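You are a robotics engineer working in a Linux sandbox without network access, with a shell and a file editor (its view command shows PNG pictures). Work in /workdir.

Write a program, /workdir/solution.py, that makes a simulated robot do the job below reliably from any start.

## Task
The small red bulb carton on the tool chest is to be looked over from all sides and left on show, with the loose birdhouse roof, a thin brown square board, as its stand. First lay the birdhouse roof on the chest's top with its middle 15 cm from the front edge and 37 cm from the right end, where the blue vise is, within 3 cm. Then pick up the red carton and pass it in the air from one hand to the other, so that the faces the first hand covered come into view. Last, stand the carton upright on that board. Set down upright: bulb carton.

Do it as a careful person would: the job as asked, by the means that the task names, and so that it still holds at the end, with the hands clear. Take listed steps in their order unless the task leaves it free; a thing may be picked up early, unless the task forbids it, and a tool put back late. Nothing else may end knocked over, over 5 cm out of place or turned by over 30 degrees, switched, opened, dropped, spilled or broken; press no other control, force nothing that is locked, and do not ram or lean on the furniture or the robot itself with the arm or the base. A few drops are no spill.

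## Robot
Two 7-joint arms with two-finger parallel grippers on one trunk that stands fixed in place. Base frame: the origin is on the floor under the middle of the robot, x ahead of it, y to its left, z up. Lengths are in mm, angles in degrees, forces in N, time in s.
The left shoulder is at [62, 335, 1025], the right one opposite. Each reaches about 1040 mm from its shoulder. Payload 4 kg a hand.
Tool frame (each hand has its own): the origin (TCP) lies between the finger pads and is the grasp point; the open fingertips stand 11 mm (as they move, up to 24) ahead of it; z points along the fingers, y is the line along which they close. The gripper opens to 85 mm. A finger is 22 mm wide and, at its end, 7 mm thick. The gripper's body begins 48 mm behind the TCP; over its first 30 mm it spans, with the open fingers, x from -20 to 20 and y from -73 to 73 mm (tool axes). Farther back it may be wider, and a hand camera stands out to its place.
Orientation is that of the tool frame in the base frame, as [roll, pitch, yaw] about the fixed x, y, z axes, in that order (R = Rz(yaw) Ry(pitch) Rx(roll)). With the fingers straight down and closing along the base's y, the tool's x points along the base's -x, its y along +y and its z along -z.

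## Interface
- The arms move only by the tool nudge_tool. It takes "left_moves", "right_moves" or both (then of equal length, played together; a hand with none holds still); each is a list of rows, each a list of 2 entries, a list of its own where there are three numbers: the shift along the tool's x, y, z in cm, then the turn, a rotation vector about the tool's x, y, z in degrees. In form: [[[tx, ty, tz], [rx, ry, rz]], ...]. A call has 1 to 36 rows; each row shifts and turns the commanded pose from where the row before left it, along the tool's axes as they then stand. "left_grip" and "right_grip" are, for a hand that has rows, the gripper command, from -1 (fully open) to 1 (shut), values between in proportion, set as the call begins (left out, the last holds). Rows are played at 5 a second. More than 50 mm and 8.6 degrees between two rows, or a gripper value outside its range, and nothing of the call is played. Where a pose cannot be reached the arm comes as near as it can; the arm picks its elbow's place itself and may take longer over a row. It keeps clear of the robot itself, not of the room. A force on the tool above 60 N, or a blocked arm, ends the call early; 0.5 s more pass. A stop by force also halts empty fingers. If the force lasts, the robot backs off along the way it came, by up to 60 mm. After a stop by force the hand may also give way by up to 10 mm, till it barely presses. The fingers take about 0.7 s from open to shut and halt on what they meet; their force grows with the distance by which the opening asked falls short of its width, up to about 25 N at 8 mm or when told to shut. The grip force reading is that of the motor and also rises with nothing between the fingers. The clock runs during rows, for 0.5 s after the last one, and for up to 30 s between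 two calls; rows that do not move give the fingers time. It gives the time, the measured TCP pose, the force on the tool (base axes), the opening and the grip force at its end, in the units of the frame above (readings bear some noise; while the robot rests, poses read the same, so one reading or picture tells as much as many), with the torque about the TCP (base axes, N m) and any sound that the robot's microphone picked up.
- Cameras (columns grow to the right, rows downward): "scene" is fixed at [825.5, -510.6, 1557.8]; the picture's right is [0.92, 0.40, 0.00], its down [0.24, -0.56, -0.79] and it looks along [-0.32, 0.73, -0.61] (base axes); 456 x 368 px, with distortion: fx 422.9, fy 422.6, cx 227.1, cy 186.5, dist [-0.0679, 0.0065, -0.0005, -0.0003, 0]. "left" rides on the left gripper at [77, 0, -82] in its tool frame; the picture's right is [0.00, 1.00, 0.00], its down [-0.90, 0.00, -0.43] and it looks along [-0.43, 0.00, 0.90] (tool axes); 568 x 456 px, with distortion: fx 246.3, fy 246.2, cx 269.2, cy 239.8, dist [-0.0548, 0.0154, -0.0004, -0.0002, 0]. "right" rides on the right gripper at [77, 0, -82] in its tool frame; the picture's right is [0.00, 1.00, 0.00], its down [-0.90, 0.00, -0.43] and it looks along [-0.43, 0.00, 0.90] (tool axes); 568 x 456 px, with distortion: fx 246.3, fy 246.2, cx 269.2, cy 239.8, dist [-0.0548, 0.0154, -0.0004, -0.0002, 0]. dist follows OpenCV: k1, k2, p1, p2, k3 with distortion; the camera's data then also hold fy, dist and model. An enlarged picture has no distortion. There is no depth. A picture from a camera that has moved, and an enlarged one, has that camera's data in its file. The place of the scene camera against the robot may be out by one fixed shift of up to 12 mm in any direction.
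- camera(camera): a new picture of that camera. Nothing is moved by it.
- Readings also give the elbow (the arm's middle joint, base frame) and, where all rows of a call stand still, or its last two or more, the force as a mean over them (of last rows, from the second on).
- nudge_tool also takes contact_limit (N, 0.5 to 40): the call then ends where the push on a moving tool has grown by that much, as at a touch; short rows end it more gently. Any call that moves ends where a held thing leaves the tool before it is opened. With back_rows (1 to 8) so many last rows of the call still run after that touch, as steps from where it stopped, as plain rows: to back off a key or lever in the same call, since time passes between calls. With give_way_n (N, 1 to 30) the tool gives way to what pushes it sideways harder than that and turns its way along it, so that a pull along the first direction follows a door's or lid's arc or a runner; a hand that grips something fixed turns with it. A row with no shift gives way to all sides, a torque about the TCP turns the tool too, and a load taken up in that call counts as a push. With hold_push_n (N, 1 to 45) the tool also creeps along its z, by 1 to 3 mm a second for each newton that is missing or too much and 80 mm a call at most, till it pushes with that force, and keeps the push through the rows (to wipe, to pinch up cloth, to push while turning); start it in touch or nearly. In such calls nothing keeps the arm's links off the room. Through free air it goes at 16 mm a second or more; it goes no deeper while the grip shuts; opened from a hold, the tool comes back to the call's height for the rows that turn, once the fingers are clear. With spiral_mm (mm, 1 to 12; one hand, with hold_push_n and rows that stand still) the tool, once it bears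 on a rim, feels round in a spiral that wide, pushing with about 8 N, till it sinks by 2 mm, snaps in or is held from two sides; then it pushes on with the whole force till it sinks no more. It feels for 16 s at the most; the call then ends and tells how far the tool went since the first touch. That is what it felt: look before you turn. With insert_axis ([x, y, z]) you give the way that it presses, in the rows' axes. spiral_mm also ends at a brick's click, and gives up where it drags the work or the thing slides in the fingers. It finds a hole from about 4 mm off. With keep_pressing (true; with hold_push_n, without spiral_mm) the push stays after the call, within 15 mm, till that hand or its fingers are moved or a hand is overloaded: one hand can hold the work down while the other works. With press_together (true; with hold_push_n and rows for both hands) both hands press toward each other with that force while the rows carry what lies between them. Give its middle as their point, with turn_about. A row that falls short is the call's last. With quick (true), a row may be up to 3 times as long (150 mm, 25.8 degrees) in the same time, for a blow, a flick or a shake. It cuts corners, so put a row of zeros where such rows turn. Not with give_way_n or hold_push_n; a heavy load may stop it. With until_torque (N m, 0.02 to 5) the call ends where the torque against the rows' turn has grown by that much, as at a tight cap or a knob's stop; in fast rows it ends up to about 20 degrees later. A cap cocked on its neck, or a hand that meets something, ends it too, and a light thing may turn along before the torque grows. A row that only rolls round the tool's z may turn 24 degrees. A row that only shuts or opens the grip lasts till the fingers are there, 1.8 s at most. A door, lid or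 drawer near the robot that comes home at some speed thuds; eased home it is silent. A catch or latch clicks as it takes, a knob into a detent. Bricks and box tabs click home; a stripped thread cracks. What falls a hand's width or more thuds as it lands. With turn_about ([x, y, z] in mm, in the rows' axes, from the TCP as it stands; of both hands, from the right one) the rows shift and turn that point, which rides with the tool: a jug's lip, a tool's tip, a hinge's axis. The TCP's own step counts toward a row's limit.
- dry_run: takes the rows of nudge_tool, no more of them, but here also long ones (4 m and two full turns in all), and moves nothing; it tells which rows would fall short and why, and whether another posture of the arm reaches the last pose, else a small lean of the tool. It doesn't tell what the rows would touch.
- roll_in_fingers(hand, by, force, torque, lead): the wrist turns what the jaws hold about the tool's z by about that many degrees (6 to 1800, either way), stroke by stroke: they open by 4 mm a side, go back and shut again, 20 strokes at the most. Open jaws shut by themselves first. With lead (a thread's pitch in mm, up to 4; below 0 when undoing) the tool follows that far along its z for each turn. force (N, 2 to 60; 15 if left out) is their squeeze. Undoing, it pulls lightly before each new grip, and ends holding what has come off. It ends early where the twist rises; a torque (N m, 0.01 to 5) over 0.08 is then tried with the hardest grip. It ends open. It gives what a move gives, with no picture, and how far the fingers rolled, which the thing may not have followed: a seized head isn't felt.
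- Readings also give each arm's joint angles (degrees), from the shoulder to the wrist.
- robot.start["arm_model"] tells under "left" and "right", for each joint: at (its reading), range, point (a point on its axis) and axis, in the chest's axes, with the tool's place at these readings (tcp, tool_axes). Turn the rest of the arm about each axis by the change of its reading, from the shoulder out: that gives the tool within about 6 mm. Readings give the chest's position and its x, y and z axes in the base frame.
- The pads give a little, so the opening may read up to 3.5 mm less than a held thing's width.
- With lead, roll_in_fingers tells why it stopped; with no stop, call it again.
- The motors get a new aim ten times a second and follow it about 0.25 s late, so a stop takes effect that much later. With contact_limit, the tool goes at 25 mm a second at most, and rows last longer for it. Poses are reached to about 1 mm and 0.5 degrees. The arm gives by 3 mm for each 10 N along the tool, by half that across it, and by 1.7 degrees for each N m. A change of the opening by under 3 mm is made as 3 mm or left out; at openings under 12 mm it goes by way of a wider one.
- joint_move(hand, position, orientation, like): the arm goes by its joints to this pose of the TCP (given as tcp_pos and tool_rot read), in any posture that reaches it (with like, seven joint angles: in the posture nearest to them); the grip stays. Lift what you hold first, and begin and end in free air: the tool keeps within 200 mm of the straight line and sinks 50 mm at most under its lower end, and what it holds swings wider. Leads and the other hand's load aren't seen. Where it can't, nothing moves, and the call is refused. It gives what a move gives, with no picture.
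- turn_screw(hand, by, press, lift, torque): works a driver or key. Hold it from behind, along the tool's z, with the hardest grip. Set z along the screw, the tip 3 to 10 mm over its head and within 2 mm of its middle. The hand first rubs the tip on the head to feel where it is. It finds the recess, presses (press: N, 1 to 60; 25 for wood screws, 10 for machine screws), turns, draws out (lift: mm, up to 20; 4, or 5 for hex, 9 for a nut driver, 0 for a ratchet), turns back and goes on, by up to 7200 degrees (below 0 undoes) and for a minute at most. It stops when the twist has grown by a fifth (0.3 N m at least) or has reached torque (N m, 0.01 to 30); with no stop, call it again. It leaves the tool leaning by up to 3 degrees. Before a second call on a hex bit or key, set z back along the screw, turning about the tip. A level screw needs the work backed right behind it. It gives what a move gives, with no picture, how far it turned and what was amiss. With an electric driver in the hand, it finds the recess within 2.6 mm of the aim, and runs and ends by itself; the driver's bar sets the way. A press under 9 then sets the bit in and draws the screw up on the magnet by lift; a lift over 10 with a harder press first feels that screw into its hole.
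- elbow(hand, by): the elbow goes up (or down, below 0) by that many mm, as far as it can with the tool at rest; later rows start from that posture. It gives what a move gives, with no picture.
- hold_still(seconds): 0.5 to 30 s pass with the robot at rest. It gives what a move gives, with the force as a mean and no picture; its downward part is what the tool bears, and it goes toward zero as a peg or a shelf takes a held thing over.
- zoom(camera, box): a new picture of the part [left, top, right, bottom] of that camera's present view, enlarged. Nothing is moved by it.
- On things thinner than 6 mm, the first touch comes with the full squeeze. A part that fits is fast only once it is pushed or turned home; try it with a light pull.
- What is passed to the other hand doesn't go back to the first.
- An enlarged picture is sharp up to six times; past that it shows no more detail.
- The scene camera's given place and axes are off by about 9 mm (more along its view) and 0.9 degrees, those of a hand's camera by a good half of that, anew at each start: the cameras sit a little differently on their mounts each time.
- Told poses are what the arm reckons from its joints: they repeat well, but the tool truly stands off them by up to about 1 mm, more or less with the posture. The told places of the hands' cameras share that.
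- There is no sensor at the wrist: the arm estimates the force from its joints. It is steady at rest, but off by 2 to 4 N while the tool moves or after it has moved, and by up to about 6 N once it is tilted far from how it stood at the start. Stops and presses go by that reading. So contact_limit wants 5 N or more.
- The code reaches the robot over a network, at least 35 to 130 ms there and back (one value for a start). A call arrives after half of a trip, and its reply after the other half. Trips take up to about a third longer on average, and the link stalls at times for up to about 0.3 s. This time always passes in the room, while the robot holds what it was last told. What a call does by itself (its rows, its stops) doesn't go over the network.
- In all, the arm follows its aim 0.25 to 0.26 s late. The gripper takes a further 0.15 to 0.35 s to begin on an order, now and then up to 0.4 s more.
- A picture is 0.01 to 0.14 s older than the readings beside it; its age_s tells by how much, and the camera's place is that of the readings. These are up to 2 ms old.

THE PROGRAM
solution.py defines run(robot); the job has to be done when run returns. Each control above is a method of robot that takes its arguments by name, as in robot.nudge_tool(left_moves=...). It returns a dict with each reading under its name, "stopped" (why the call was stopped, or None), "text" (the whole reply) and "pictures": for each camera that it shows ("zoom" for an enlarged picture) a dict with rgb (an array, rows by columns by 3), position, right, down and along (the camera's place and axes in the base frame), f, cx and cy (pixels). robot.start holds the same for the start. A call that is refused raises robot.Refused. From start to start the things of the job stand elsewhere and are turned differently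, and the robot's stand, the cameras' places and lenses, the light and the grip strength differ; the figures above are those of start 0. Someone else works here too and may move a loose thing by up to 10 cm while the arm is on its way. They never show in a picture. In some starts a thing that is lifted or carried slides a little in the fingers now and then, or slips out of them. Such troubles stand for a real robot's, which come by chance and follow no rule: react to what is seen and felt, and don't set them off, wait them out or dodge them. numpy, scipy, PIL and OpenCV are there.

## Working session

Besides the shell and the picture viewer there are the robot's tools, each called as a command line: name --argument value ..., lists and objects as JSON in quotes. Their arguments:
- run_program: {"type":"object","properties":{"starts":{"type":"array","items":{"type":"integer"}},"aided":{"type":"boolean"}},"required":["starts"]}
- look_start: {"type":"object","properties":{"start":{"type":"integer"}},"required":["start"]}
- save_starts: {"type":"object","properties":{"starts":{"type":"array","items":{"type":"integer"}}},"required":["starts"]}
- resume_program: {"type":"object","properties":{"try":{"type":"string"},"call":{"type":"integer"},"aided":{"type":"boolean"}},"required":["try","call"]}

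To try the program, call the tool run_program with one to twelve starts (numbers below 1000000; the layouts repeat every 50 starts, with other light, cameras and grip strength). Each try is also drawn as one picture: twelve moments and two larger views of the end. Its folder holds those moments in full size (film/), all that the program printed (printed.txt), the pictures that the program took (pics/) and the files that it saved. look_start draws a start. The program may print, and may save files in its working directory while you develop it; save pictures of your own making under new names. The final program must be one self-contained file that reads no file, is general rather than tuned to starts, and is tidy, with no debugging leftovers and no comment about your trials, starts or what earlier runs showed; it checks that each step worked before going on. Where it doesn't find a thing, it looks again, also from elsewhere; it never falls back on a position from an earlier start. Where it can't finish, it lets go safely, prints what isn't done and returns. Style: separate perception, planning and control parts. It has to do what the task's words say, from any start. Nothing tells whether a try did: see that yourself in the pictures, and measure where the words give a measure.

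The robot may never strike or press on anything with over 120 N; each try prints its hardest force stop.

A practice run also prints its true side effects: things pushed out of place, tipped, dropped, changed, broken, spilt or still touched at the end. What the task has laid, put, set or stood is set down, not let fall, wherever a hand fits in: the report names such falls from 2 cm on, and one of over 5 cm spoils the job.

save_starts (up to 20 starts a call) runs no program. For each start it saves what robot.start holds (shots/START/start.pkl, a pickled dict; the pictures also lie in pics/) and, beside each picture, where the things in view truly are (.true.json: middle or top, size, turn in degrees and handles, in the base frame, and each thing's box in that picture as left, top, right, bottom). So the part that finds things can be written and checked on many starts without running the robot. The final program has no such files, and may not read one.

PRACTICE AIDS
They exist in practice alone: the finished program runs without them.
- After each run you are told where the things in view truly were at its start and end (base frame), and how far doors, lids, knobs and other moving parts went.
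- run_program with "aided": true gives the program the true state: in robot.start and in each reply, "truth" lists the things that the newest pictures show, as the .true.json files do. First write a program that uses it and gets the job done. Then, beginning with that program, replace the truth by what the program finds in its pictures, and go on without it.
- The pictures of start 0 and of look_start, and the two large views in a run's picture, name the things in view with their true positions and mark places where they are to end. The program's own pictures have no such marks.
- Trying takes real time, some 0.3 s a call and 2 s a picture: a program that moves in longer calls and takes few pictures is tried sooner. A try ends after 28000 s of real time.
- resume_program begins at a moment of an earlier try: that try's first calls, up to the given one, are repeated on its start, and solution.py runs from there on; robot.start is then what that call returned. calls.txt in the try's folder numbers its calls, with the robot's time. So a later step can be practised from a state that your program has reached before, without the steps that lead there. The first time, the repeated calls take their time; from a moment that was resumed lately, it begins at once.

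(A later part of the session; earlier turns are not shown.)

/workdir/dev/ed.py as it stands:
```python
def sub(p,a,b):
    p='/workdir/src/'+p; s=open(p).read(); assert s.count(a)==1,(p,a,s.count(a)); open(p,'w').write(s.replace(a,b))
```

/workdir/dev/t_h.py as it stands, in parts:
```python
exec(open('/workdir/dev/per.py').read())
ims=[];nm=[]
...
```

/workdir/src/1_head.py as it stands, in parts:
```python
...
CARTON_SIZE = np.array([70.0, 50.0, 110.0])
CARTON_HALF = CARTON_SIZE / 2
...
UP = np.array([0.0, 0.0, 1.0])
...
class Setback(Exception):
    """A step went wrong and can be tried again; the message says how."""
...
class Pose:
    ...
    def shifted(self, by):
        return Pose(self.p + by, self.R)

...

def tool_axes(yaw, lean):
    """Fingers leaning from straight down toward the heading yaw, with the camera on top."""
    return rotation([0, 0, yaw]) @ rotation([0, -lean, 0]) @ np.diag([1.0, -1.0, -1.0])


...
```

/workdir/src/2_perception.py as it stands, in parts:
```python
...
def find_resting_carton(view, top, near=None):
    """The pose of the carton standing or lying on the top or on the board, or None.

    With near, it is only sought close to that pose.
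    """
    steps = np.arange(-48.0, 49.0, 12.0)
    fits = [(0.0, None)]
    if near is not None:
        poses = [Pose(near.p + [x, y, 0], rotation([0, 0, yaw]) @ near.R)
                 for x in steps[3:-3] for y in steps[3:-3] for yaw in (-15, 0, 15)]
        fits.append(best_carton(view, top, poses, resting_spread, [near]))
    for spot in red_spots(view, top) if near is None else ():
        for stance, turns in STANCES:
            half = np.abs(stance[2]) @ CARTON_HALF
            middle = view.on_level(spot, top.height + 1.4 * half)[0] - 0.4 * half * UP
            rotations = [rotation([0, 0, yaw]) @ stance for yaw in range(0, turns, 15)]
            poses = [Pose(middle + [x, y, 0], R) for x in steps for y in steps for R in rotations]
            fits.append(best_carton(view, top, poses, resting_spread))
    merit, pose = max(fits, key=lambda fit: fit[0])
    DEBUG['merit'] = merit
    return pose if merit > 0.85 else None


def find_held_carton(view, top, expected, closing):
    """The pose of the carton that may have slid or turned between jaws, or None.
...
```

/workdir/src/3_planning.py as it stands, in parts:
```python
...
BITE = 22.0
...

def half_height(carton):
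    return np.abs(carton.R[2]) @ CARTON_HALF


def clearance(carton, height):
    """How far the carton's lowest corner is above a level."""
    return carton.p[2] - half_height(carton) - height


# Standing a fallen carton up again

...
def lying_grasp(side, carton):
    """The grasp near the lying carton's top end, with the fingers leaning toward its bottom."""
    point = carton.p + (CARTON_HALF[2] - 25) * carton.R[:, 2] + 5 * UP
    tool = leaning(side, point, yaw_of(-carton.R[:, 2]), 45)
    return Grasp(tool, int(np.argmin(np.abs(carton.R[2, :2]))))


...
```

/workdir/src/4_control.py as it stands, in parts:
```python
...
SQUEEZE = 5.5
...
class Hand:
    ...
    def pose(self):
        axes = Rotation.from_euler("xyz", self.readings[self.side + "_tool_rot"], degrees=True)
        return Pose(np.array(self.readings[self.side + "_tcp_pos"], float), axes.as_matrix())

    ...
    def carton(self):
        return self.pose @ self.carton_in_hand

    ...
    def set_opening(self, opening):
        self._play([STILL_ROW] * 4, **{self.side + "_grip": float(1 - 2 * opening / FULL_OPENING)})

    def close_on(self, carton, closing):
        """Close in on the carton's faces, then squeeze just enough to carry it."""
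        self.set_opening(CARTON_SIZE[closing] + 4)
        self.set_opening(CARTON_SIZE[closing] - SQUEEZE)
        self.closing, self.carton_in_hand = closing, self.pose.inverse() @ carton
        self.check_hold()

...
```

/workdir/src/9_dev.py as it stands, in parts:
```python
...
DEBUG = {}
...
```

```bash
cd /workdir; cat src/5_job.py; cat src/9_dev.py src/devtip.py dev/build.sh dev/sum.py dev/ed.py
```

```text
# ---------------------------------------------------------------------------------------------
# The job
# ---------------------------------------------------------------------------------------------

ATTEMPTS = 6
MOST_SETBACKS = 10
BOARD_AIM = 6.0
BOARD_ALLOWANCE = 14.0


class Job:
    """The steps of the job, each checked by sight or touch and taken up again after a setback."""

    def __init__(self, robot):
        readings = dict(robot.start)
        self.left, self.right = Hand(robot, "left", readings), Hand(robot, "right", readings)
        self.top = self.board = None
        self.laid = self.passed = self.stood = False

    def steps_left(self):
        steps = [(self.top is not None, "finding the chest's top", self.survey),
                 (self.laid, "laying the birdhouse roof in its place", self.lay_board),
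                 (self.passed, "passing the carton from hand to hand", self.pass_carton),
                 (self.stood, "standing the carton on the birdhouse roof", self.stand_carton)]
        return [(name, step) for done, name, step in steps if not done]

    def carry_out(self):
        setbacks = 0
        while self.steps_left():
            try:
                self.steps_left()[0][1]()
            except Setback as setback:
                setbacks += 1
                if setbacks > MOST_SETBACKS:
                    raise Unfinished(f"{setback}, after many setbacks") from setback
                print(f"Trying again: {setback}.")
                self.clear_hands()

    def search(self, hand, lookouts, find, name):
        """Look from one pose after the other until find returns something."""
        for lookout in lookouts:
            hand.move(lookout)
            found = find(hand.look())
            if found is not None:
                return found
        raise Unfinished(f"{name} was not found")

    def locate(self, hand, name, find, lookout, expected=None):
        """Find a thing on the top, and follow it up till a look from close by confirms its place."""
        sweep = iter(2 * sweep_lookouts(hand.side, self.top))
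        for _ in range(ATTEMPTS):
            if expected is None:
                expected = self.search(hand, sweep, lambda view: find(view, self.top), name)
            hand.move(lookout(expected))
            seen = find(hand.look(), self.top)
            if seen is not None and expected.gap(seen)[0] < 25:
                return seen
            expected = seen
        raise Unfinished(f"{name} was not seen from close by")

    def clear_hands(self):
        for hand in (self.right, self.left):
            self.let_go(hand)

    def let_go(self, hand):
        """Set down what the hand holds, open it and draw it back from the work."""
        if hand.holding:
            hand.feel_down(hand.pose.p[2] - clearance(hand.carton, self.top.height))
        hand.release()
        if self.top is not None and hand.pose.p[2] < self.top.height + 160:
            hand.move(hand.pose.backed(80), step=20.0)
            hand.move(raised(hand.side, hand.pose, self.top))

    def change_posture(self, hand, target, posture):
        """Swing the arm into a posture well above everything on the top, then go to the target."""
        hand.move(raised(hand.side, hand.pose, self.top))
        hand.swing(raised(hand.side, target, self.top), posture)
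        hand.move(target)

    # Getting to know the place

    def survey(self):
        for hand in (self.left, self.right):
            hand.release()
            hand.swing(first_lookouts(hand.side)[0], HIGH_POSTURE)
            self.calibrate(hand)
        height = self.search(self.right, first_lookouts("right"), self.height_of_top, "the chest's top")
        self.top = self.search(self.right, corner_lookouts(), lambda view: find_top(view, height),
                               "the corner of the chest's top")

    def calibrate(self, hand):
        for lookout in first_lookouts(hand.side):
            hand.move(lookout)
            mount = find_mount(hand.picture())
            if mount is not None:
                hand.mount = mount
                return

    def height_of_top(self, view):
        self.right.move(self.right.pose.shifted([-110.0, 0.0, 0.0]))
        return find_top_height(view, self.right.look())

    # The board

    def locate_board(self, expected=None):
        return self.locate(self.right, "the birdhouse roof", find_board, board_lookout, expected)

    def lay_board(self):
        """The board is too wide for the jaws, so the fingertips slide it to its place."""
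        hand = self.right
        if self.passed:
            self.set_carton_aside()
        self.change_posture(hand, sweep_lookouts("right", self.top)[0], HIGH_POSTURE)
        self.board = self.locate_board()
        for _ in range(ATTEMPTS):
            way = (board_goal(self.top) - self.board.p) * [1, 1, 0]
            if np.linalg.norm(way) < BOARD_AIM:
                self.laid = True
                return
            press = board_press(self.board)
            touch = hand.slide(press, press.shifted(way))
            expected = self.board.shifted(way)
            self.board = self.locate_board(expected)
            if touch is not None and expected.gap(self.board)[0] < np.linalg.norm(way) / 2:
                self.top.corner[2] += touch.p[2] - press.p[2]
                self.board = self.locate_board(self.board)
        raise Unfinished("the birdhouse roof does not stay in its place")

    def check_board(self):
        """From the waiting pose, see that the board still lies in its place."""
        board = find_board(self.right.look(), self.top, self.board)
        if board is None or np.linalg.norm(board.p - board_goal(self.top)) > BOARD_ALLOWANCE:
            self.laid = False
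            raise Setback("the birdhouse roof is no longer seen in its place")

    # Picking up the carton

    def locate_carton(self, hand):
        return self.locate(hand, "the carton", find_resting_carton,
                           lambda carton: carton_lookout(hand.side, carton))

    def take(self, hand, carton, grasp):
        """Come up to the resting carton, look once more, close on it and lift it."""
        hand.move(grasp.tool.backed(90).shifted(60 * UP))
        hand.move(grasp.tool.backed(60))
        expected, carton = carton, find_resting_carton(hand.look(), self.top, near=carton)
        if carton is None or max(expected.gap(carton)) > 15:
            raise Setback("the carton is not where it was seen")
        tool = carton @ expected.inverse() @ grasp.tool
        hand.reach_in(tool)
        hand.close_on(carton, grasp.closing)
        hand.carry(tool.shifted(CARRY_HEIGHT * UP))

    def locate_standing_carton(self, hand):
        for _ in range(ATTEMPTS + 2):
            self.change_posture(hand, sweep_lookouts(hand.side, self.top)[0], HIGH_POSTURE)
            carton = self.locate_carton(hand)
            if is_upright(carton):
                return carton
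            if abs(askew(hand.side, carton)) > 30:
                self.turn_lying_carton(hand, carton)
            else:
                self.right_lying_carton(hand, carton)
        raise Unfinished("the fallen carton could not be stood up")

    def turn_lying_carton(self, hand, carton):
        opening, start, end = twist_stroke(hand.side, carton, self.top)
        hand.move(start.shifted(90 * UP))
        hand.set_opening(opening)
        hand.slide(start, end)
        hand.release()

    def right_lying_carton(self, hand, carton):
        self.take(hand, carton, lying_grasp(hand.side, carton))
        roll = -np.sign(hand.last_joint) * min(abs(hand.last_joint) + 160, 180)
        for pose in righting_way(hand.pose, hand.carton_in_hand, self.top, roll):
            hand.carry(pose)
        self.let_go(hand)

    def pick_up(self, hand):
        carton = self.locate_standing_carton(hand)
        if hand is self.right:
            self.change_posture(hand, waiting_pose(self.top), LOW_POSTURE)
        self.take(hand, carton, pick_grasp(hand.side, carton))

    def set_carton_aside(self):
        hand = self.right
        self.pick_up(hand)
        hand.carry(carrying_pose(hand.carton_in_hand, meeting_place(self.top), 30))
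        self.let_go(hand)

    # Passing and standing the carton

    def see_held_carton(self, holder):
        """The right camera shows how the carton sits in either hand."""
        view = self.right.look()
        holder.check_hold()
        carton = find_held_carton(view, self.top, holder.carton, holder.closing)
        if carton is None:
            raise Setback(f"the carton is not seen in the {holder.side} hand")
        holder.carton_in_hand = holder.pose.inverse() @ carton
        return carton

    def pass_carton(self):
        left, right = self.left, self.right
        self.change_posture(right, waiting_pose(self.top), LOW_POSTURE)
        self.pick_up(left)
        self.check_board()
        left.carry(giving_pose(self.top, left.carton_in_hand))
        right.move(taking_grasp(left.carton).tool.backed(130))
        self.see_held_carton(left)
        left.carry(giving_pose(self.top, left.carton_in_hand))
        right.move(taking_grasp(left.carton).tool.backed(60))
        carton = self.see_held_carton(left)
        grasp = taking_grasp(carton)
        right.reach_in(grasp.tool)
        left.check_hold()
        right.close_on(carton, grasp.closing)
        left.check_hold()
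        left.release(CARTON_SIZE[left.closing] + 14)
        self.passed = True
        left.move(left.pose.backed(120), step=20.0)
        left.release()
        left.move(sweep_lookouts("left", self.top)[0])

    def stand_carton(self):
        hand = self.right
        hand.check_hold()
        if not hand.holding:
            self.pick_up(hand)
        for above in (CARRY_HEIGHT - BOARD_THICKNESS, 15):
            self.see_held_carton(hand)
            hand.carry(standing_pose(hand.carton_in_hand, self.board.p + above * UP))
        if not hand.feel_down(hand.pose.p[2] - clearance(hand.carton, self.board.p[2])):
            raise Setback("the carton did not meet the birdhouse roof")
        hand.release()
        hand.move(hand.pose.backed(100), step=20.0)
        hand.move(waiting_pose(self.top))
        self.check_board()
        carton = find_resting_carton(hand.look(), self.top)
        if carton is None or not is_upright(carton) or np.linalg.norm((carton.p - self.board.p)[:2]) > 25:
            raise Setback("the carton does not stand on the birdhouse roof")
        self.stood = True


def run(robot):
    job = Job(robot)
    try:
        job.carry_out()
        print("Done: the carton stands on the birdhouse roof.")
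    except (Unfinished, Setback, robot.Refused) as reason:
        print(f"Stopped: {reason}. Not done: {'; '.join(name for name, _ in job.steps_left())}.")
        job.clear_hands()
# ---- dev only ----
import time as _time, pickle as _pickle, traceback as _tb
DEBUG = {}
np.set_printoptions(precision=1, suppress=True, linewidth=200)
_log = open('log.txt', 'w')
_S = {'truth': {}, 'n': 0, 't': 0}
def LOG(*a):
    print(f"[{_S['n']:3d} {_S['t']:6.1f}]", *a, file=_log, flush=True)
class _Proxy:
    def __init__(s, r):
        s._r = r; s.start = r.start; s.Refused = r.Refused; s._note(r.start)
    def _note(s, rep):
        for t in rep.get('truth', []) or []:
            old = _S['truth'].get(t['name'])
            _S['truth'][t['name']] = t
            if t['name'] in ('bulb box', 'birdhouse roof') and (old is None or old['centre'] != t['centre'] or old['tilt'] != t['tilt']):
                LOG('   TRUTH', t['name'], t['centre'], t['yaw'], t['tilt'])
    def __getattr__(s, name):
        def call(**k):
            _S['n'] += 1
            try: rep = getattr(s._r, name)(**k)
            except s.Refused as e:
                LOG(name, 'REFUSED', e); raise
            _S['t'] = rep.get('t', _S['t'])
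            h = k.get('hand') or ('left' if 'left_moves' in k else 'right' if 'right_moves' in k else None)
            if h:
                o = {a: (round(b, 2) if isinstance(b, float) else b) for a, b in k.items() if a in ('contact_limit', 'hold_push_n', h + '_grip')}
                R = Rotation.from_euler('xyz', rep[h + '_tool_rot'], degrees=True).as_matrix()
                LOG(name[:5], h[0], len(k.get(h + '_moves', [])), o or '', np.array(rep[h + '_tcp_pos']), 'yaw %.0f lean %.0f' % (yaw_of(R[:, 1]) + 90, np.degrees(np.arccos(-R[2, 2]))),
                    'op', rep[h + '_opening'], rep[h + '_grasp_force'], 'F', np.array(rep[h + '_wrist_force']), 'j', np.round(rep[h + '_joint angles']).astype(int),
                    ('STOP ' + rep['stopped'][:75]) if rep['stopped'] else '', 'OUT-OF-REACH' if 'out of reach' in rep['text'] else '', 'THUD' if 'thud' in rep['text'] else '')
            s._note(rep)
            return rep
        return call
def _err(res, name):
    t = _S['truth'].get(name)
    if t is None or res is None: return ''
    c = np.array(t['centre'], float) + ([0, 0, 6] if name == 'birdhouse roof' else 0)
    return f"err {res.p - c} yaw {wrapped(yaw_of(res.R[:, 0]) - t['yaw'], 90):.1f} tilt {tilt_of(res):.1f}/{t['tilt']}" + (f" top-> {yaw_of(res.R[:, 2]):.0f} h {2 * half_height(res):.0f}" if tilt_of(res) > 45 else '')
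def _wrap(name, show):
    f = globals()[name]
    def g(*a, **k):
        t0 = _time.process_time(); DEBUG.clear(); res = f(*a, **k)
        _pickle.dump((name, [({'pic': x._pic, 'p': x.camera.p, 'R': x.camera.R} if isinstance(x, View) else {'pose': (x.p, x.R)} if isinstance(x, Pose) else {'top': (x.corner, x.yaw)} if isinstance(x, ChestTop) else x) for x in a], dict(_S['truth'])), open(f"c{_S['n']:03d}_{name}.pkl", 'wb'))
        LOG('  >', name, 'None' if res is None else show(res), {a: round(float(b), 2) for a, b in DEBUG.items() if a != 'fits'}, '%.1fs' % (_time.process_time() - t0))
        return res
    globals()[name] = g
_vi = View.__init__
def _vinit(s, picture, camera):
    s._pic = picture; _vi(s, picture, camera)
View.__init__ = _vinit
def _toperr(top):
    v = _S['truth'].get('bench vise jaw')
    return f"{top.corner} yaw {top.yaw:.2f} goal {board_goal(top)}" + (f" vs mark {board_goal(top)[:2] - np.array(v['centre'][:2]) - [73, 250]}" if v else '')
_wrap('find_mount', lambda m: f"{m.p - CAMERA_PLACE} {rotation_vector(NOMINAL_MOUNT.R.T @ m.R)}")
_wrap('find_top_height', lambda h: round(h, 1))
_wrap('find_top', _toperr)
_wrap('find_board', lambda b: f"{b.p} {_err(b, 'birdhouse roof')}")
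_wrap('find_resting_carton', lambda b: f"{b.p} {_err(b, 'bulb box')}")
_wrap('find_held_carton', lambda b: f"{b.p} {_err(b, 'bulb box')}")
_print = print
def print(*a, **k):
    if 'file' not in k: LOG('PRINT', *a)
    _print(*a, **k)
_run = run
def run(robot):
    try: _run(_Proxy(robot))
    except Exception:
        LOG(_tb.format_exc()); raise
# dev: drop the carton tilted once (left before / right after the handover), then let the job go on
_cb, _sc = Job.check_board, Job.stand_carton
def _tip(job, h, axis, ang):
    _S['tipped'] = True
    c = h.carton
    new = Pose(c.p, rotation(ang * axis) @ c.R)
    new = new.shifted((8 - clearance(new, job.top.height)) * UP)
    h.move(new @ h.carton_in_hand.inverse(), step=20, turn=5)
    h.set_opening(85); LOG('TIPPED')
    h.check_hold()
def _mode(): return MODES[int(_S['x0'])]
MODES = {822: ('R', 0, 48), 789: ('L', 0, -40), 813: ('R', 0, 48), 951: ('L', 1, 50), 972: ('R', 1, -45), 621: ('L', 1, -50)}
def cb(job):
    _S.setdefault('x0', _S['x00'])
    m = _mode()
    if m[0] == 'L' and not _S.get('tipped'):
        h = job.left; y = yaw_of(h.pose.R[:, 1])
        _tip(job, h, heading(y + (180 if m[1] == 0 else 90)), m[2])
    _cb(job)
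def sc(job):
    m = _mode()
    if m[0] == 'R' and not _S.get('tipped'):
        h = job.right; y = yaw_of(h.pose.R[:, 1])
        h.move(h.pose.shifted([-40, -30, 0]))
        _tip(job, h, heading(y + (180 if m[1] == 0 else 90)), m[2])
    _sc(job)
Job.check_board, Job.stand_carton = cb, sc
_run0 = _run
def _run(robot):
    _S['x00'] = _S['truth']['bulb box']['centre'][0]; _run0(robot)
#!/bin/bash
# dev/build.sh [dev] : joins src parts into solution.py
cd /workdir
python3 - "$1" <<'PY'
import sys,glob,re
parts=[open(f).read().strip('\n') for f in sorted(glob.glob('src/[1-5]_*.py'))]
s='\n\n\n'.join(parts)+'\n'
if sys.argv[1].startswith('dev'):
    s+='\n\n'+open('src/9_dev.py').read()
    if sys.argv[1]!='dev': s+='\n\n'+open('src/'+sys.argv[1]+'.py').read()
else: s=''.join(l for l in s.splitlines(True) if 'DEBUG' not in l)
open('solution.py','w').write(s); compile(s,'solution.py','exec'); print(len(s.splitlines()),'lines')
PY
import sys,glob,re
# dev/sum.py RUN [pattern]: condensed logs
for d in sorted(glob.glob(f'/workdir/runs/{sys.argv[1]}_start*'),key=lambda d:int(d.split('start')[1])):
    L=open(d+'/log.txt').read().splitlines()
    print('==',d.split('/')[-1],L[-1][:12])
    pat=sys.argv[2] if len(sys.argv)>2 else r'PRINT (?!Done)|REFUSED|OUT-OF|THUD|None|Error|held thing'
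    for l in L:
        if re.search(pat,l): print(re.sub(r'\s+',' ',l)[:int(sys.argv[3]) if len(sys.argv)>3 else 170])
def sub(p,a,b):
    p='/workdir/src/'+p; s=open(p).read(); assert s.count(a)==1,(p,a,s.count(a)); open(p,'w').write(s.replace(a,b))
```

```bash
cd /workdir; python3 dev/sum.py 013 'grip|PRINT|resting' 200 | sed -n '/start27/,$p' | head -70; grep -n "grip" runs/010_start1/log.txt | cut -c1-200
```

```text
== 013_start27 [272  421.0]
[ 36 59.6] > find_resting_carton [621.7 225.1 982.4] err [ 0.7 0.1 -2.6] yaw -0.4 tilt 0.0/0 {'merit': 1.17} 1.8s
[ 39 63.9] > find_resting_carton [623.6 224.4 979.1] err [ 2.6 -0.6 -5.9] yaw 0.2 tilt 0.1/0 {'merit': 1.32} 1.8s
[ 43 69.2] > find_resting_carton [622.5 224.4 980.4] err [ 1.5 -0.6 -4.6] yaw -0.1 tilt 0.1/0 {'merit': 1.19} 0.1s
[ 46 74.7] nudge l 4 {'left_grip': -0.74} [ 618.7 225.1 1017. ] yaw -6 lean 45 op 74.4 0.0 F [-1.2 1.6 0.1] j [ 10 15 -4 114 41 9 -46] 
[ 47 76.8] nudge l 4 {'left_grip': -0.52} [ 618.4 225. 1017.4] yaw -6 lean 45 op 68.5 15.5 F [-1.5 1.6 0.6] j [ 10 15 -4 114 41 9 -46] 
[ 50 82.3] nudge l 4 {'left_grip': -1.0} [ 622.8 253.4 1023.2] yaw -6 lean 63 op 85.1 0.1 F [-0.2 2.3 1. ] j [-63 52 -76 114 0 4 0] 
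[ 50 82.3] PRINT Trying again: the carton is not in the left hand.
[ 58 96.6] > find_resting_carton [619.7 272.3 960.9] err [ 0.7 -0.7 -4.1] yaw 11.9 tilt 90.0/90 top-> 98 h 70 {'merit': 1.2} 1.1s
[ 61 100.2] > find_resting_carton [620.5 272.5 960.9] err [ 1.5 -0.5 -4.1] yaw -25.1 tilt 90.0/90 top-> 98 h 70 {'merit': 1.45} 1.2s
[ 63 105.9] nudge l 4 {'left_grip': -0.08} [ 620.5 272.1 1101.9] yaw -42 lean 45 op 46.2 0.0 F [-0.7 3.2 0. ] j [ 6 16 24 96 -56 56 85] 
[ 69 117.1] nudge l 4 {'left_grip': -1.0} [ 666.8 161.6 1055.2] yaw 19 lean 45 op 85.1 0.1 F [-2.2 1.6 -1.5] j [ 74 47 83 91 -38 41 -11] 
[ 73 124.8] > find_resting_carton [659.6 160.1 961.4] err [ 1.6 0.1 -3.6] yaw 38.1 tilt 90.0/90 top-> 156 h 70 {'merit': 0.99} 1.2s
[ 76 128.7] > find_resting_carton [660.5 159.4 959.9] err [ 2.5 -0.6 -5.1] yaw -18.2 tilt 90.0/90 top-> 156 h 70 {'merit': 1.39} 1.7s
[ 80 133.9] > find_resting_carton [660.4 159.4 959.8] err [ 2.4 -0.6 -5.2] yaw -21.1 tilt 90.0/90 top-> 156 h 70 {'merit': 1.27} 0.1s
[ 83 140.2] nudge l 4 {'left_grip': -0.27} [632.9 172.6 966.4] yaw -24 lean 45 op 59.2 13.8 F [-0.8 1.6 2.4] j [ -8 25 -24 113 -41 0 55] 
[ 84 142.1] nudge l 4 {'left_grip': -0.05} [632.6 172.8 966.8] yaw -24 lean 45 op 57.7 21.2 F [-1.1 2.7 3.7] j [ -9 25 -25 113 -41 -1 55] 
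[ 84 142.1] PRINT Trying again: the carton is not in the left hand.
[ 85 144.7] nudge l 4 {'left_grip': -1.0} [632.2 172.3 966.7] yaw -24 lean 45 op 85.1 0.1 F [-0.5 2.7 -1.3] j [ -8 25 -25 113 -41 -1 55] 
[ 94 156.6] > find_resting_carton [662.3 157.7 956.1] err [ 3.3 -1.3 -8.9] yaw -18.8 tilt 90.0/90 top-> 155 h 70 {'merit': 0.98} 1.8s
[ 97 161.3] > find_resting_carton [663.9 159.2 956.1] err [ 4.9 0.2 -8.9] yaw -9.5 tilt 90.0/90 top-> 157 h 70 {'merit': 1.34} 1.7s
[101 166.3] > find_resting_carton [663. 158.8 952.4] err [ 4. -0.2 -12.6] yaw -21.1 tilt 90.1/90 top-> 156 h 70 {'merit': 1.18} 0.1s
[104 172.0] nudge l 4 {'left_grip': -0.27} [635.7 170.9 959.3] yaw -24 lean 45 op 63.6 20.5 F [-1.5 3.7 4.6] j [ -9 26 -26 113 -40 -2 55] 
[105 173.4] nudge l 4 {'left_grip': -0.05} [635.7 170.8 959.3] yaw -24 lean 45 op 63.6 19.6 F [-1.2 3.1 4.8] j [ -8 26 -25 113 -40 -2 55] 
[105 173.4] PRINT Trying again: the carton is not in the left hand.
[106 175.1] nudge l 4 {'left_grip': -1.0} [636.1 171.3 957.6] yaw -24 lean 45 op 85.1 0.0 F [-0.3 2.3 0.9] j [ -9 27 -26 113 -40 -2 55] 
[114 185.2] > find_resting_carton None {'merit': 0.82} 1.2s
[117 190.0] > find_resting_carton [668.9 160.1 948.9] err [ 7.9 2.1 -16.1] yaw 41.5 tilt 90.0/90 top-> -24 h 70 {'merit': 1.16} 1.8s
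[120 195.1] > find_resting_carton [671.1 157.4 943.6] err [ 10.1 -0.6 -21.4] yaw 23.9 tilt 90.0/90 top-> 156 h 70 {'merit': 1.24} 1.9s
[124 200.5] > find_resting_carton [677. 152.5 947. ] err [ 16. -5.5 -18. ] yaw 9.2 tilt 90.0/90 top-> 156 h 70 {'merit': 1.11} 0.1s
[126 205.2] PRINT Trying again: the left hand fell short of its place.
[136 218.5] > find_resting_carton None {'merit': 0.83} 1.1s
[139 223.2] > find_resting_carton [675.9 156.9 951. ] err [ 5.9 1.9 -14. ] yaw 37.1 tilt 90.0/90 top-> 156 h 70 {'merit': 1.22} 1.6s
[142 228.0] > find_resting_carton [679.1 154.6 944.9] err [ 9.1 -0.4 -20.1] yaw 33.4 tilt 90.0/90 top-> 156 h 70 {'merit': 1.2} 1.7s
[146 233.2] > find_resting_carton [685.4 149.4 947.3] err [ 15.4 -5.6 -17.7] yaw -4.8 tilt 90.0/90 top-> 155 h 70 {'merit': 1.12} 0.1s
[148 237.2] PRINT Trying again: the left hand fell short of its place.
[156 248.6] > find_resting_carton None {'merit': 0.85} 1.9s
[159 254.2] > find_resting_carton [686.1 152.2 950.7] err [ 7.1 1.2 -14.3] yaw 35.1 tilt 90.0/90 top-> 156 h 70 {'merit': 1.21} 2.0s
[162 259.4] > find_resting_carton [687.8 150. 945.8] err [ 8.8 -1. -19.2] yaw 17.3 tilt 90.0/90 top-> 156 h 70 {'merit': 1.19} 1.9s
[166 264.5] > find_resting_carton [695.4 144.9 946.8] err [ 16.4 -6.1 -18.2] yaw -18.3 tilt 90.0/90 top-> 155 h 70 {'merit': 1.12} 0.2s
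[168 268.4] PRINT Trying again: the left hand fell short of its place.
[178 281.3] > find_resting_carton None {'merit': 0.82} 1.4s
[181 285.6] > find_resting_carton [695.6 149.3 952.7] err [ 6.6 2.3 -12.3] yaw 30.2 tilt 90.0/90 top-> 155 h 70 {'merit': 1.18} 2.0s
[184 290.1] > find_resting_carton [697.7 146.9 945.6] err [ 8.7 -0.1 -19.4] yaw -39.1 tilt 90.0/90 top-> 156 h 70 {'merit': 1.19} 1.9s
[188 296.0] > find_resting_carton [704.8 141.8 947.2] err [ 15.8 -5.2 -17.8] yaw 11.3 tilt 90.0/90 top-> 155 h 70 {'merit': 1.12} 0.2s
[190 300.1] PRINT Trying again: the left hand fell short of its place.
[198 310.6] > find_resting_carton None {'merit': 0.82} 1.2s
[201 315.5] > find_resting_carton [705.6 144.1 953. ] err [ 6.6 1.1 -12. ] yaw -41.6 tilt 90.0/90 top-> 155 h 70 {'merit': 1.22} 1.6s
[204 320.2] > find_resting_carton [708.1 142.4 947.1] err [ 9.1 -0.6 -17.9] yaw 31.3 tilt 90.0/90 top-> 156 h 70 {'merit': 1.19} 1.6s
[208 324.9] > find_resting_carton [715.2 137.2 947.1] err [ 16.2 -5.8 -17.9] yaw 7.1 tilt 90.0/90 top-> 155 h 70 {'merit': 1.11} 0.1s
[210 328.9] PRINT Trying again: the left hand fell short of its place.
[218 340.3] > find_resting_carton None {'merit': 0.83} 1.2s
[221 345.2] > find_resting_carton [716.5 139.7 952.1] err [ 7.5 1.7 -12.9] yaw 37.9 tilt 90.0/90 top-> 155 h 70 {'merit': 1.15} 1.7s
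[224 349.9] > find_resting_carton [718.3 137.5 945.4] err [ 9.3 -0.5 -19.6] yaw 45.0 tilt 90.0/90 top-> 156 h 70 {'merit': 1.18} 2.0s
[228 355.2] > find_resting_carton [725.2 132.3 947.2] err [ 16.2 -5.7 -17.8] yaw 23.4 tilt 90.0/90 top-> 154 h 70 {'merit': 1.12} 0.1s
[230 359.3] PRINT Trying again: the left hand fell short of its place.
[238 370.4] > find_resting_carton None {'merit': 0.85} 1.2s
[241 374.5] > find_resting_carton [726.1 134.6 952.5] err [ 7.1 0.6 -12.5] yaw -19.3 tilt 90.0/90 top-> 156 h 70 {'merit': 1.12} 1.8s
[244 378.8] > find_resting_carton [728. 132.6 943.4] err [ 9. -1.4 -21.6] yaw 37.5 tilt 90.0/90 top-> 155 h 70 {'merit': 1.21} 1.8s
[248 383.7] > find_resting_carton [734.6 127.3 947. ] err [ 15.6 -6.7 -18. ] yaw 19.2 tilt 90.0/90 top-> 154 h 70 {'merit': 1.12} 0.1s
[250 387.8] PRINT Trying again: the left hand fell short of its place.
[258 397.6] > find_resting_carton None {'merit': 0.85} 1.8s
[261 403.1] > find_resting_carton [734.8 130.4 954.7] err [ 5.8 0.4 -10.3] yaw -40.0 tilt 90.0/90 top-> 156 h 70 {'merit': 1.13} 1.8s
[264 407.2] > find_resting_carton [737.4 128.6 945.1] err [ 8.4 -1.4 -19.9] yaw 23.7 tilt 90.0/90 top-> 154 h 70 {'merit': 1.11} 1.8s
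[268 413.0] > find_resting_carton [744.8 123.4 946.6] err [ 15.8 -6.6 -18.4] yaw 10.0 tilt 90.0/90 top-> 154 h 70 {'merit': 1.12} 0.1s
[270 417.0] PRINT Stopped: the left hand fell short of its place, after many setbacks. Not done: passing the carton from hand to hand; standing the carton on the birdhouse roof.
36:[ 44   69.2] nudge l 4 {'left_grip': -0.27} [ 809.9  286.9 1022.6] yaw 11 lean 45 op 54.4 0.1 F [-0.6  0.6 -1.4] j [ 21  38  21  76   4  25 -23]   
37:[ 45   70.9] nudge l 4 {'left_grip': -0.05} [ 809.9  286.8 1022.8] yaw 11 lean 45 op 49.3 16.8 F [-0.9  0.2 -1.2] j [ 21  38  21  76   4  25 -23]   
56:[ 59   87.8] nudge r 4 {'right_grip': -0.74} [ 796.9  134.9 1020.6] yaw 45 lean 78 op 74.5 0.1 F [ 1.  -1.1  2.9] j [ 23  53  -6  76  36 -30 -23]   
57:[ 60   89.5] nudge r 4 {'right_grip': -0.52} [ 797.4  134.2 1020.9] yaw 45 lean 78 op 69.5 19.1 F [ 1.9 -2.6  1.6] j [ 22  53  -6  76  37 -30 -23]   
59:[ 61   91.4] nudge l 4 {'left_grip': -0.51} [ 788.7  142.4 1093.2] yaw -45 lean 47 op 64.4 0.1 F [-1.3 -1.5 -2. ] j [-12  42 -32  61  -9  44  44]   
63:[ 63   95.5] nudge l 4 {'left_grip': -1.0} [ 726.1  202.9 1175.6] yaw -45 lean 47 op 85.3 0.2 F [-2.2  0.3 -2.1] j [-22  31 -36  64 -14  53  47]   
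74:[ 73  106.4] nudge r 4 {'right_grip': -1.0} [766.4 -84.9 995.8] yaw -0 lean 72 op 85.3 0.2 F [ 1.5 -0.3  3. ] j [ 50  45  30 100 -40 -28   6]   
```

```bash
cd /workdir; cat > /tmp/e1.py <<'EOF'
import sys; sys.path.insert(0,'/workdir/dev')
from ed import sub
sub('3_planning.py','''    point = carton.p + (CARTON_HALF[2] - 25) * carton.R[:, 2] + 5 * UP
''','''    point = carton.p + (CARTON_HALF[2] - BITE) * carton.R[:, 2] + (half_height(carton) - 17) * UP
''')
sub('2_perception.py','''    DEBUG['merit'] = merit
    return pose if merit > 0.85 else None


def find_held''','''    DEBUG['merit'] = merit
    return pose.shifted(max(-clearance(pose, top.height), 0) * UP) if merit > 0.85 else None


def find_held''')
sub('3_planning.py','''def half_height(carton):
    return np.abs(carton.R[2]) @ CARTON_HALF


def clearance(carton, height):
    """How far the carton's lowest corner is above a level."""
    return carton.p[2] - half_height(carton) - height


''','')
sub('1_head.py','''def tool_axes(yaw, lean):''','''def half_height(carton):
    return np.abs(carton.R[2]) @ CARTON_HALF


def clearance(carton, height):
    """How far the carton's lowest corner is above a level."""
    return carton.p[2] - half_height(carton) - height


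def tool_axes(yaw, lean):''')
sub('4_control.py','''        self.set_opening(CARTON_SIZE[closing] + 4)
        self.set_opening(CARTON_SIZE[closing] - SQUEEZE)
''','''        width = CARTON_SIZE[closing]
        self.set_opening(width + 4)
        if self.opening > width + 6.5:
            raise Setback(f"the {self.side} fingers met something before the carton's faces")
        self.set_opening(width - SQUEEZE)
''')
EOF
python3 /tmp/e1.py && dev/build.sh devtip
```

```text
1332 lines
```

run_program --starts '[27,1]' --aided true

```text
start 27: the program ran to its end; ended at 225 s after 142 calls; force stops 0; side effects: none; picture: runs/014_start27/film.png
truly, at the start (base frame, mm): birdhouse roof middle [786.0, -53.0, 935.0], turned -15.0 degrees; tool chest top top [805.0, 530.0, 930.0], turned -90.0 degrees; bulb box middle [621.0, 225.0, 985.0], turned 84.0 degrees; bench vise screw middle [540.0, -305.0, 1003.0], turned to 3780.0 degrees (shut 0.0, open 7200.0); bench vise jaw middle [647.0, -330.0, 1009.0], slid to 42.0 (shut 0.0, open 80.0)
truly, at the end (base frame, mm): birdhouse roof middle [722.0, -85.0, 935.0], turned -15.0 degrees; tool chest top top [805.0, 530.0, 930.0], turned -90.0 degrees; bulb box middle [723.0, -87.0, 996.0], turned -90.0 degrees; bench vise screw middle [540.0, -305.0, 1003.0], turned to 3780.0 degrees (shut 0.0, open 7200.0); bench vise jaw middle [647.0, -330.0, 1009.0], slid to 42.0 (shut 0.0, open 80.0); marker middle [973.0, -96.0, 1000.0], turned -34.0 degrees; pencil middle [973.0, -72.0, 1000.0], turned -15.0 degrees; yard tool battery middle [938.0, -345.0, 1074.0], turned 0.0 degrees; pen cup middle [985.0, -84.0, 980.0], turned 0.0 degrees; marker middle [997.0, -96.0, 1000.0], turned -66.0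 degrees; marker middle [997.0, -72.0, 1000.0], turned -39.0 degrees; big battery charger middle [938.0, -345.0, 975.0], turned 0.0 degrees
truly, parts that move: bench vise screw turns from 0 (shut) to 7200 (open) degrees: 3780 at the start, 3780 to 3780 on the way, 3780 at the end; bench vise jaw slides from 0 (shut) to 80 (open) mm: 42 at the start, 42 to 42 on the way, 42 at the end; tool chest key turns from 0 (shut) to 90 (open) degrees: -0 at the start, -0 to -0 on the way, -0 at the end; top wide chest drawer slides from 0 (shut) to 340 (open) mm: 0 at the start, 0 to 0 on the way, 0 at the end; fourth wide chest drawer slides from 0 (shut) to 340 (open) mm: 0 at the start, 0 to 0 on the way, 0 at the end; third wide chest drawer slides from 0 (shut) to 340 (open) mm: 0 at the start, 0 to 0 on the way, 0 at the end; power station switch turns from 0 (shut) to 50 (open) degrees: 50 at the start, 50 to 50 on the way, 50 at the end
Trying again: the carton is not in the left hand.
Done: the carton stands on the birdhouse roof.

start 1: the program ran to its end; ended at 582 s after 364 calls; force stops 0; side effects: vice screw was changed; picture: runs/014_start1/film.png
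truly, at the start (base frame, mm): birdhouse roof middle [814.0, 28.0, 935.0], turned 42.0 degrees; tool chest top top [855.0, 530.0, 930.0], turned -90.0 degrees; bulb box middle [822.0, 289.0, 985.0], turned 12.0 degrees; bench vise screw middle [590.0, -305.0, 1003.0], turned to 3780.0 degrees (shut 0.0, open 7200.0); bench vise jaw middle [697.0, -330.0, 1009.0], slid to 42.0 (shut 0.0, open 80.0)
truly, at the end (base frame, mm): birdhouse roof middle [714.0, -171.0, 935.0], turned 73.0 degrees; tool chest top top [855.0, 530.0, 930.0], turned -90.0 degrees; bulb box middle [771.0, -80.0, 991.0], turned -86.0 degrees; bench vise screw middle [590.0, -310.0, 1011.0], turned to 3761.6 degrees (shut 0.0, open 7200.0); bench vise jaw middle [697.0, -330.0, 1009.0], slid to 41.8 (shut 0.0, open 80.0); tool chest key middle [632.0, 400.0, 879.0], turned to -0.0 degrees (shut 0.0, open 90.0)
truly, parts that move: bench vise screw turns from 0 (shut) to 7200 (open) degrees: 3780 at the start, 3761.6 to 3780 on the way, 3761.6 at the end; bench vise jaw slides from 0 (shut) to 80 (open) mm: 42 at the start, 41.8 to 42 on the way, 41.8 at the end; tool chest key turns from 0 (shut) to 90 (open) degrees: -0 at the start, -0 to -0 on the way, -0 at the end; top wide chest drawer slides from 0 (shut) to 340 (open) mm: 0 at the start, 0 to 0 on the way, 0 at the end; fourth wide chest drawer slides from 0 (shut) to 340 (open) mm: 0 at the start, 0 to 0 on the way, 0 at the end; third wide chest drawer slides from 0 (shut) to 340 (open) mm: 0 at the start, 0 to 0 on the way, 0 at the end; power station switch turns from 0 (shut) to 50 (open) degrees: 50 at the start, 50 to 50 on the way, 50 at the end
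Trying again: the carton is not in the right hand.
Trying again: the right hand fell short of its place.
Trying again: the birdhouse roof is no longer seen in its place.
Trying again: the carton is not where it was seen.
Trying again: the carton is not where it was seen.
Trying again: the carton is not where it was seen.
Trying again: the carton is not where it was seen.
Trying again: the carton is not where it was seen.
Trying again: the carton is not where it was seen.
Trying again: the carton is not where it was seen.
Stopped: the carton is not where it was seen, after many setbacks. Not done: laying the birdhouse roof in its place; standing the carton on the birdhouse roof.
```

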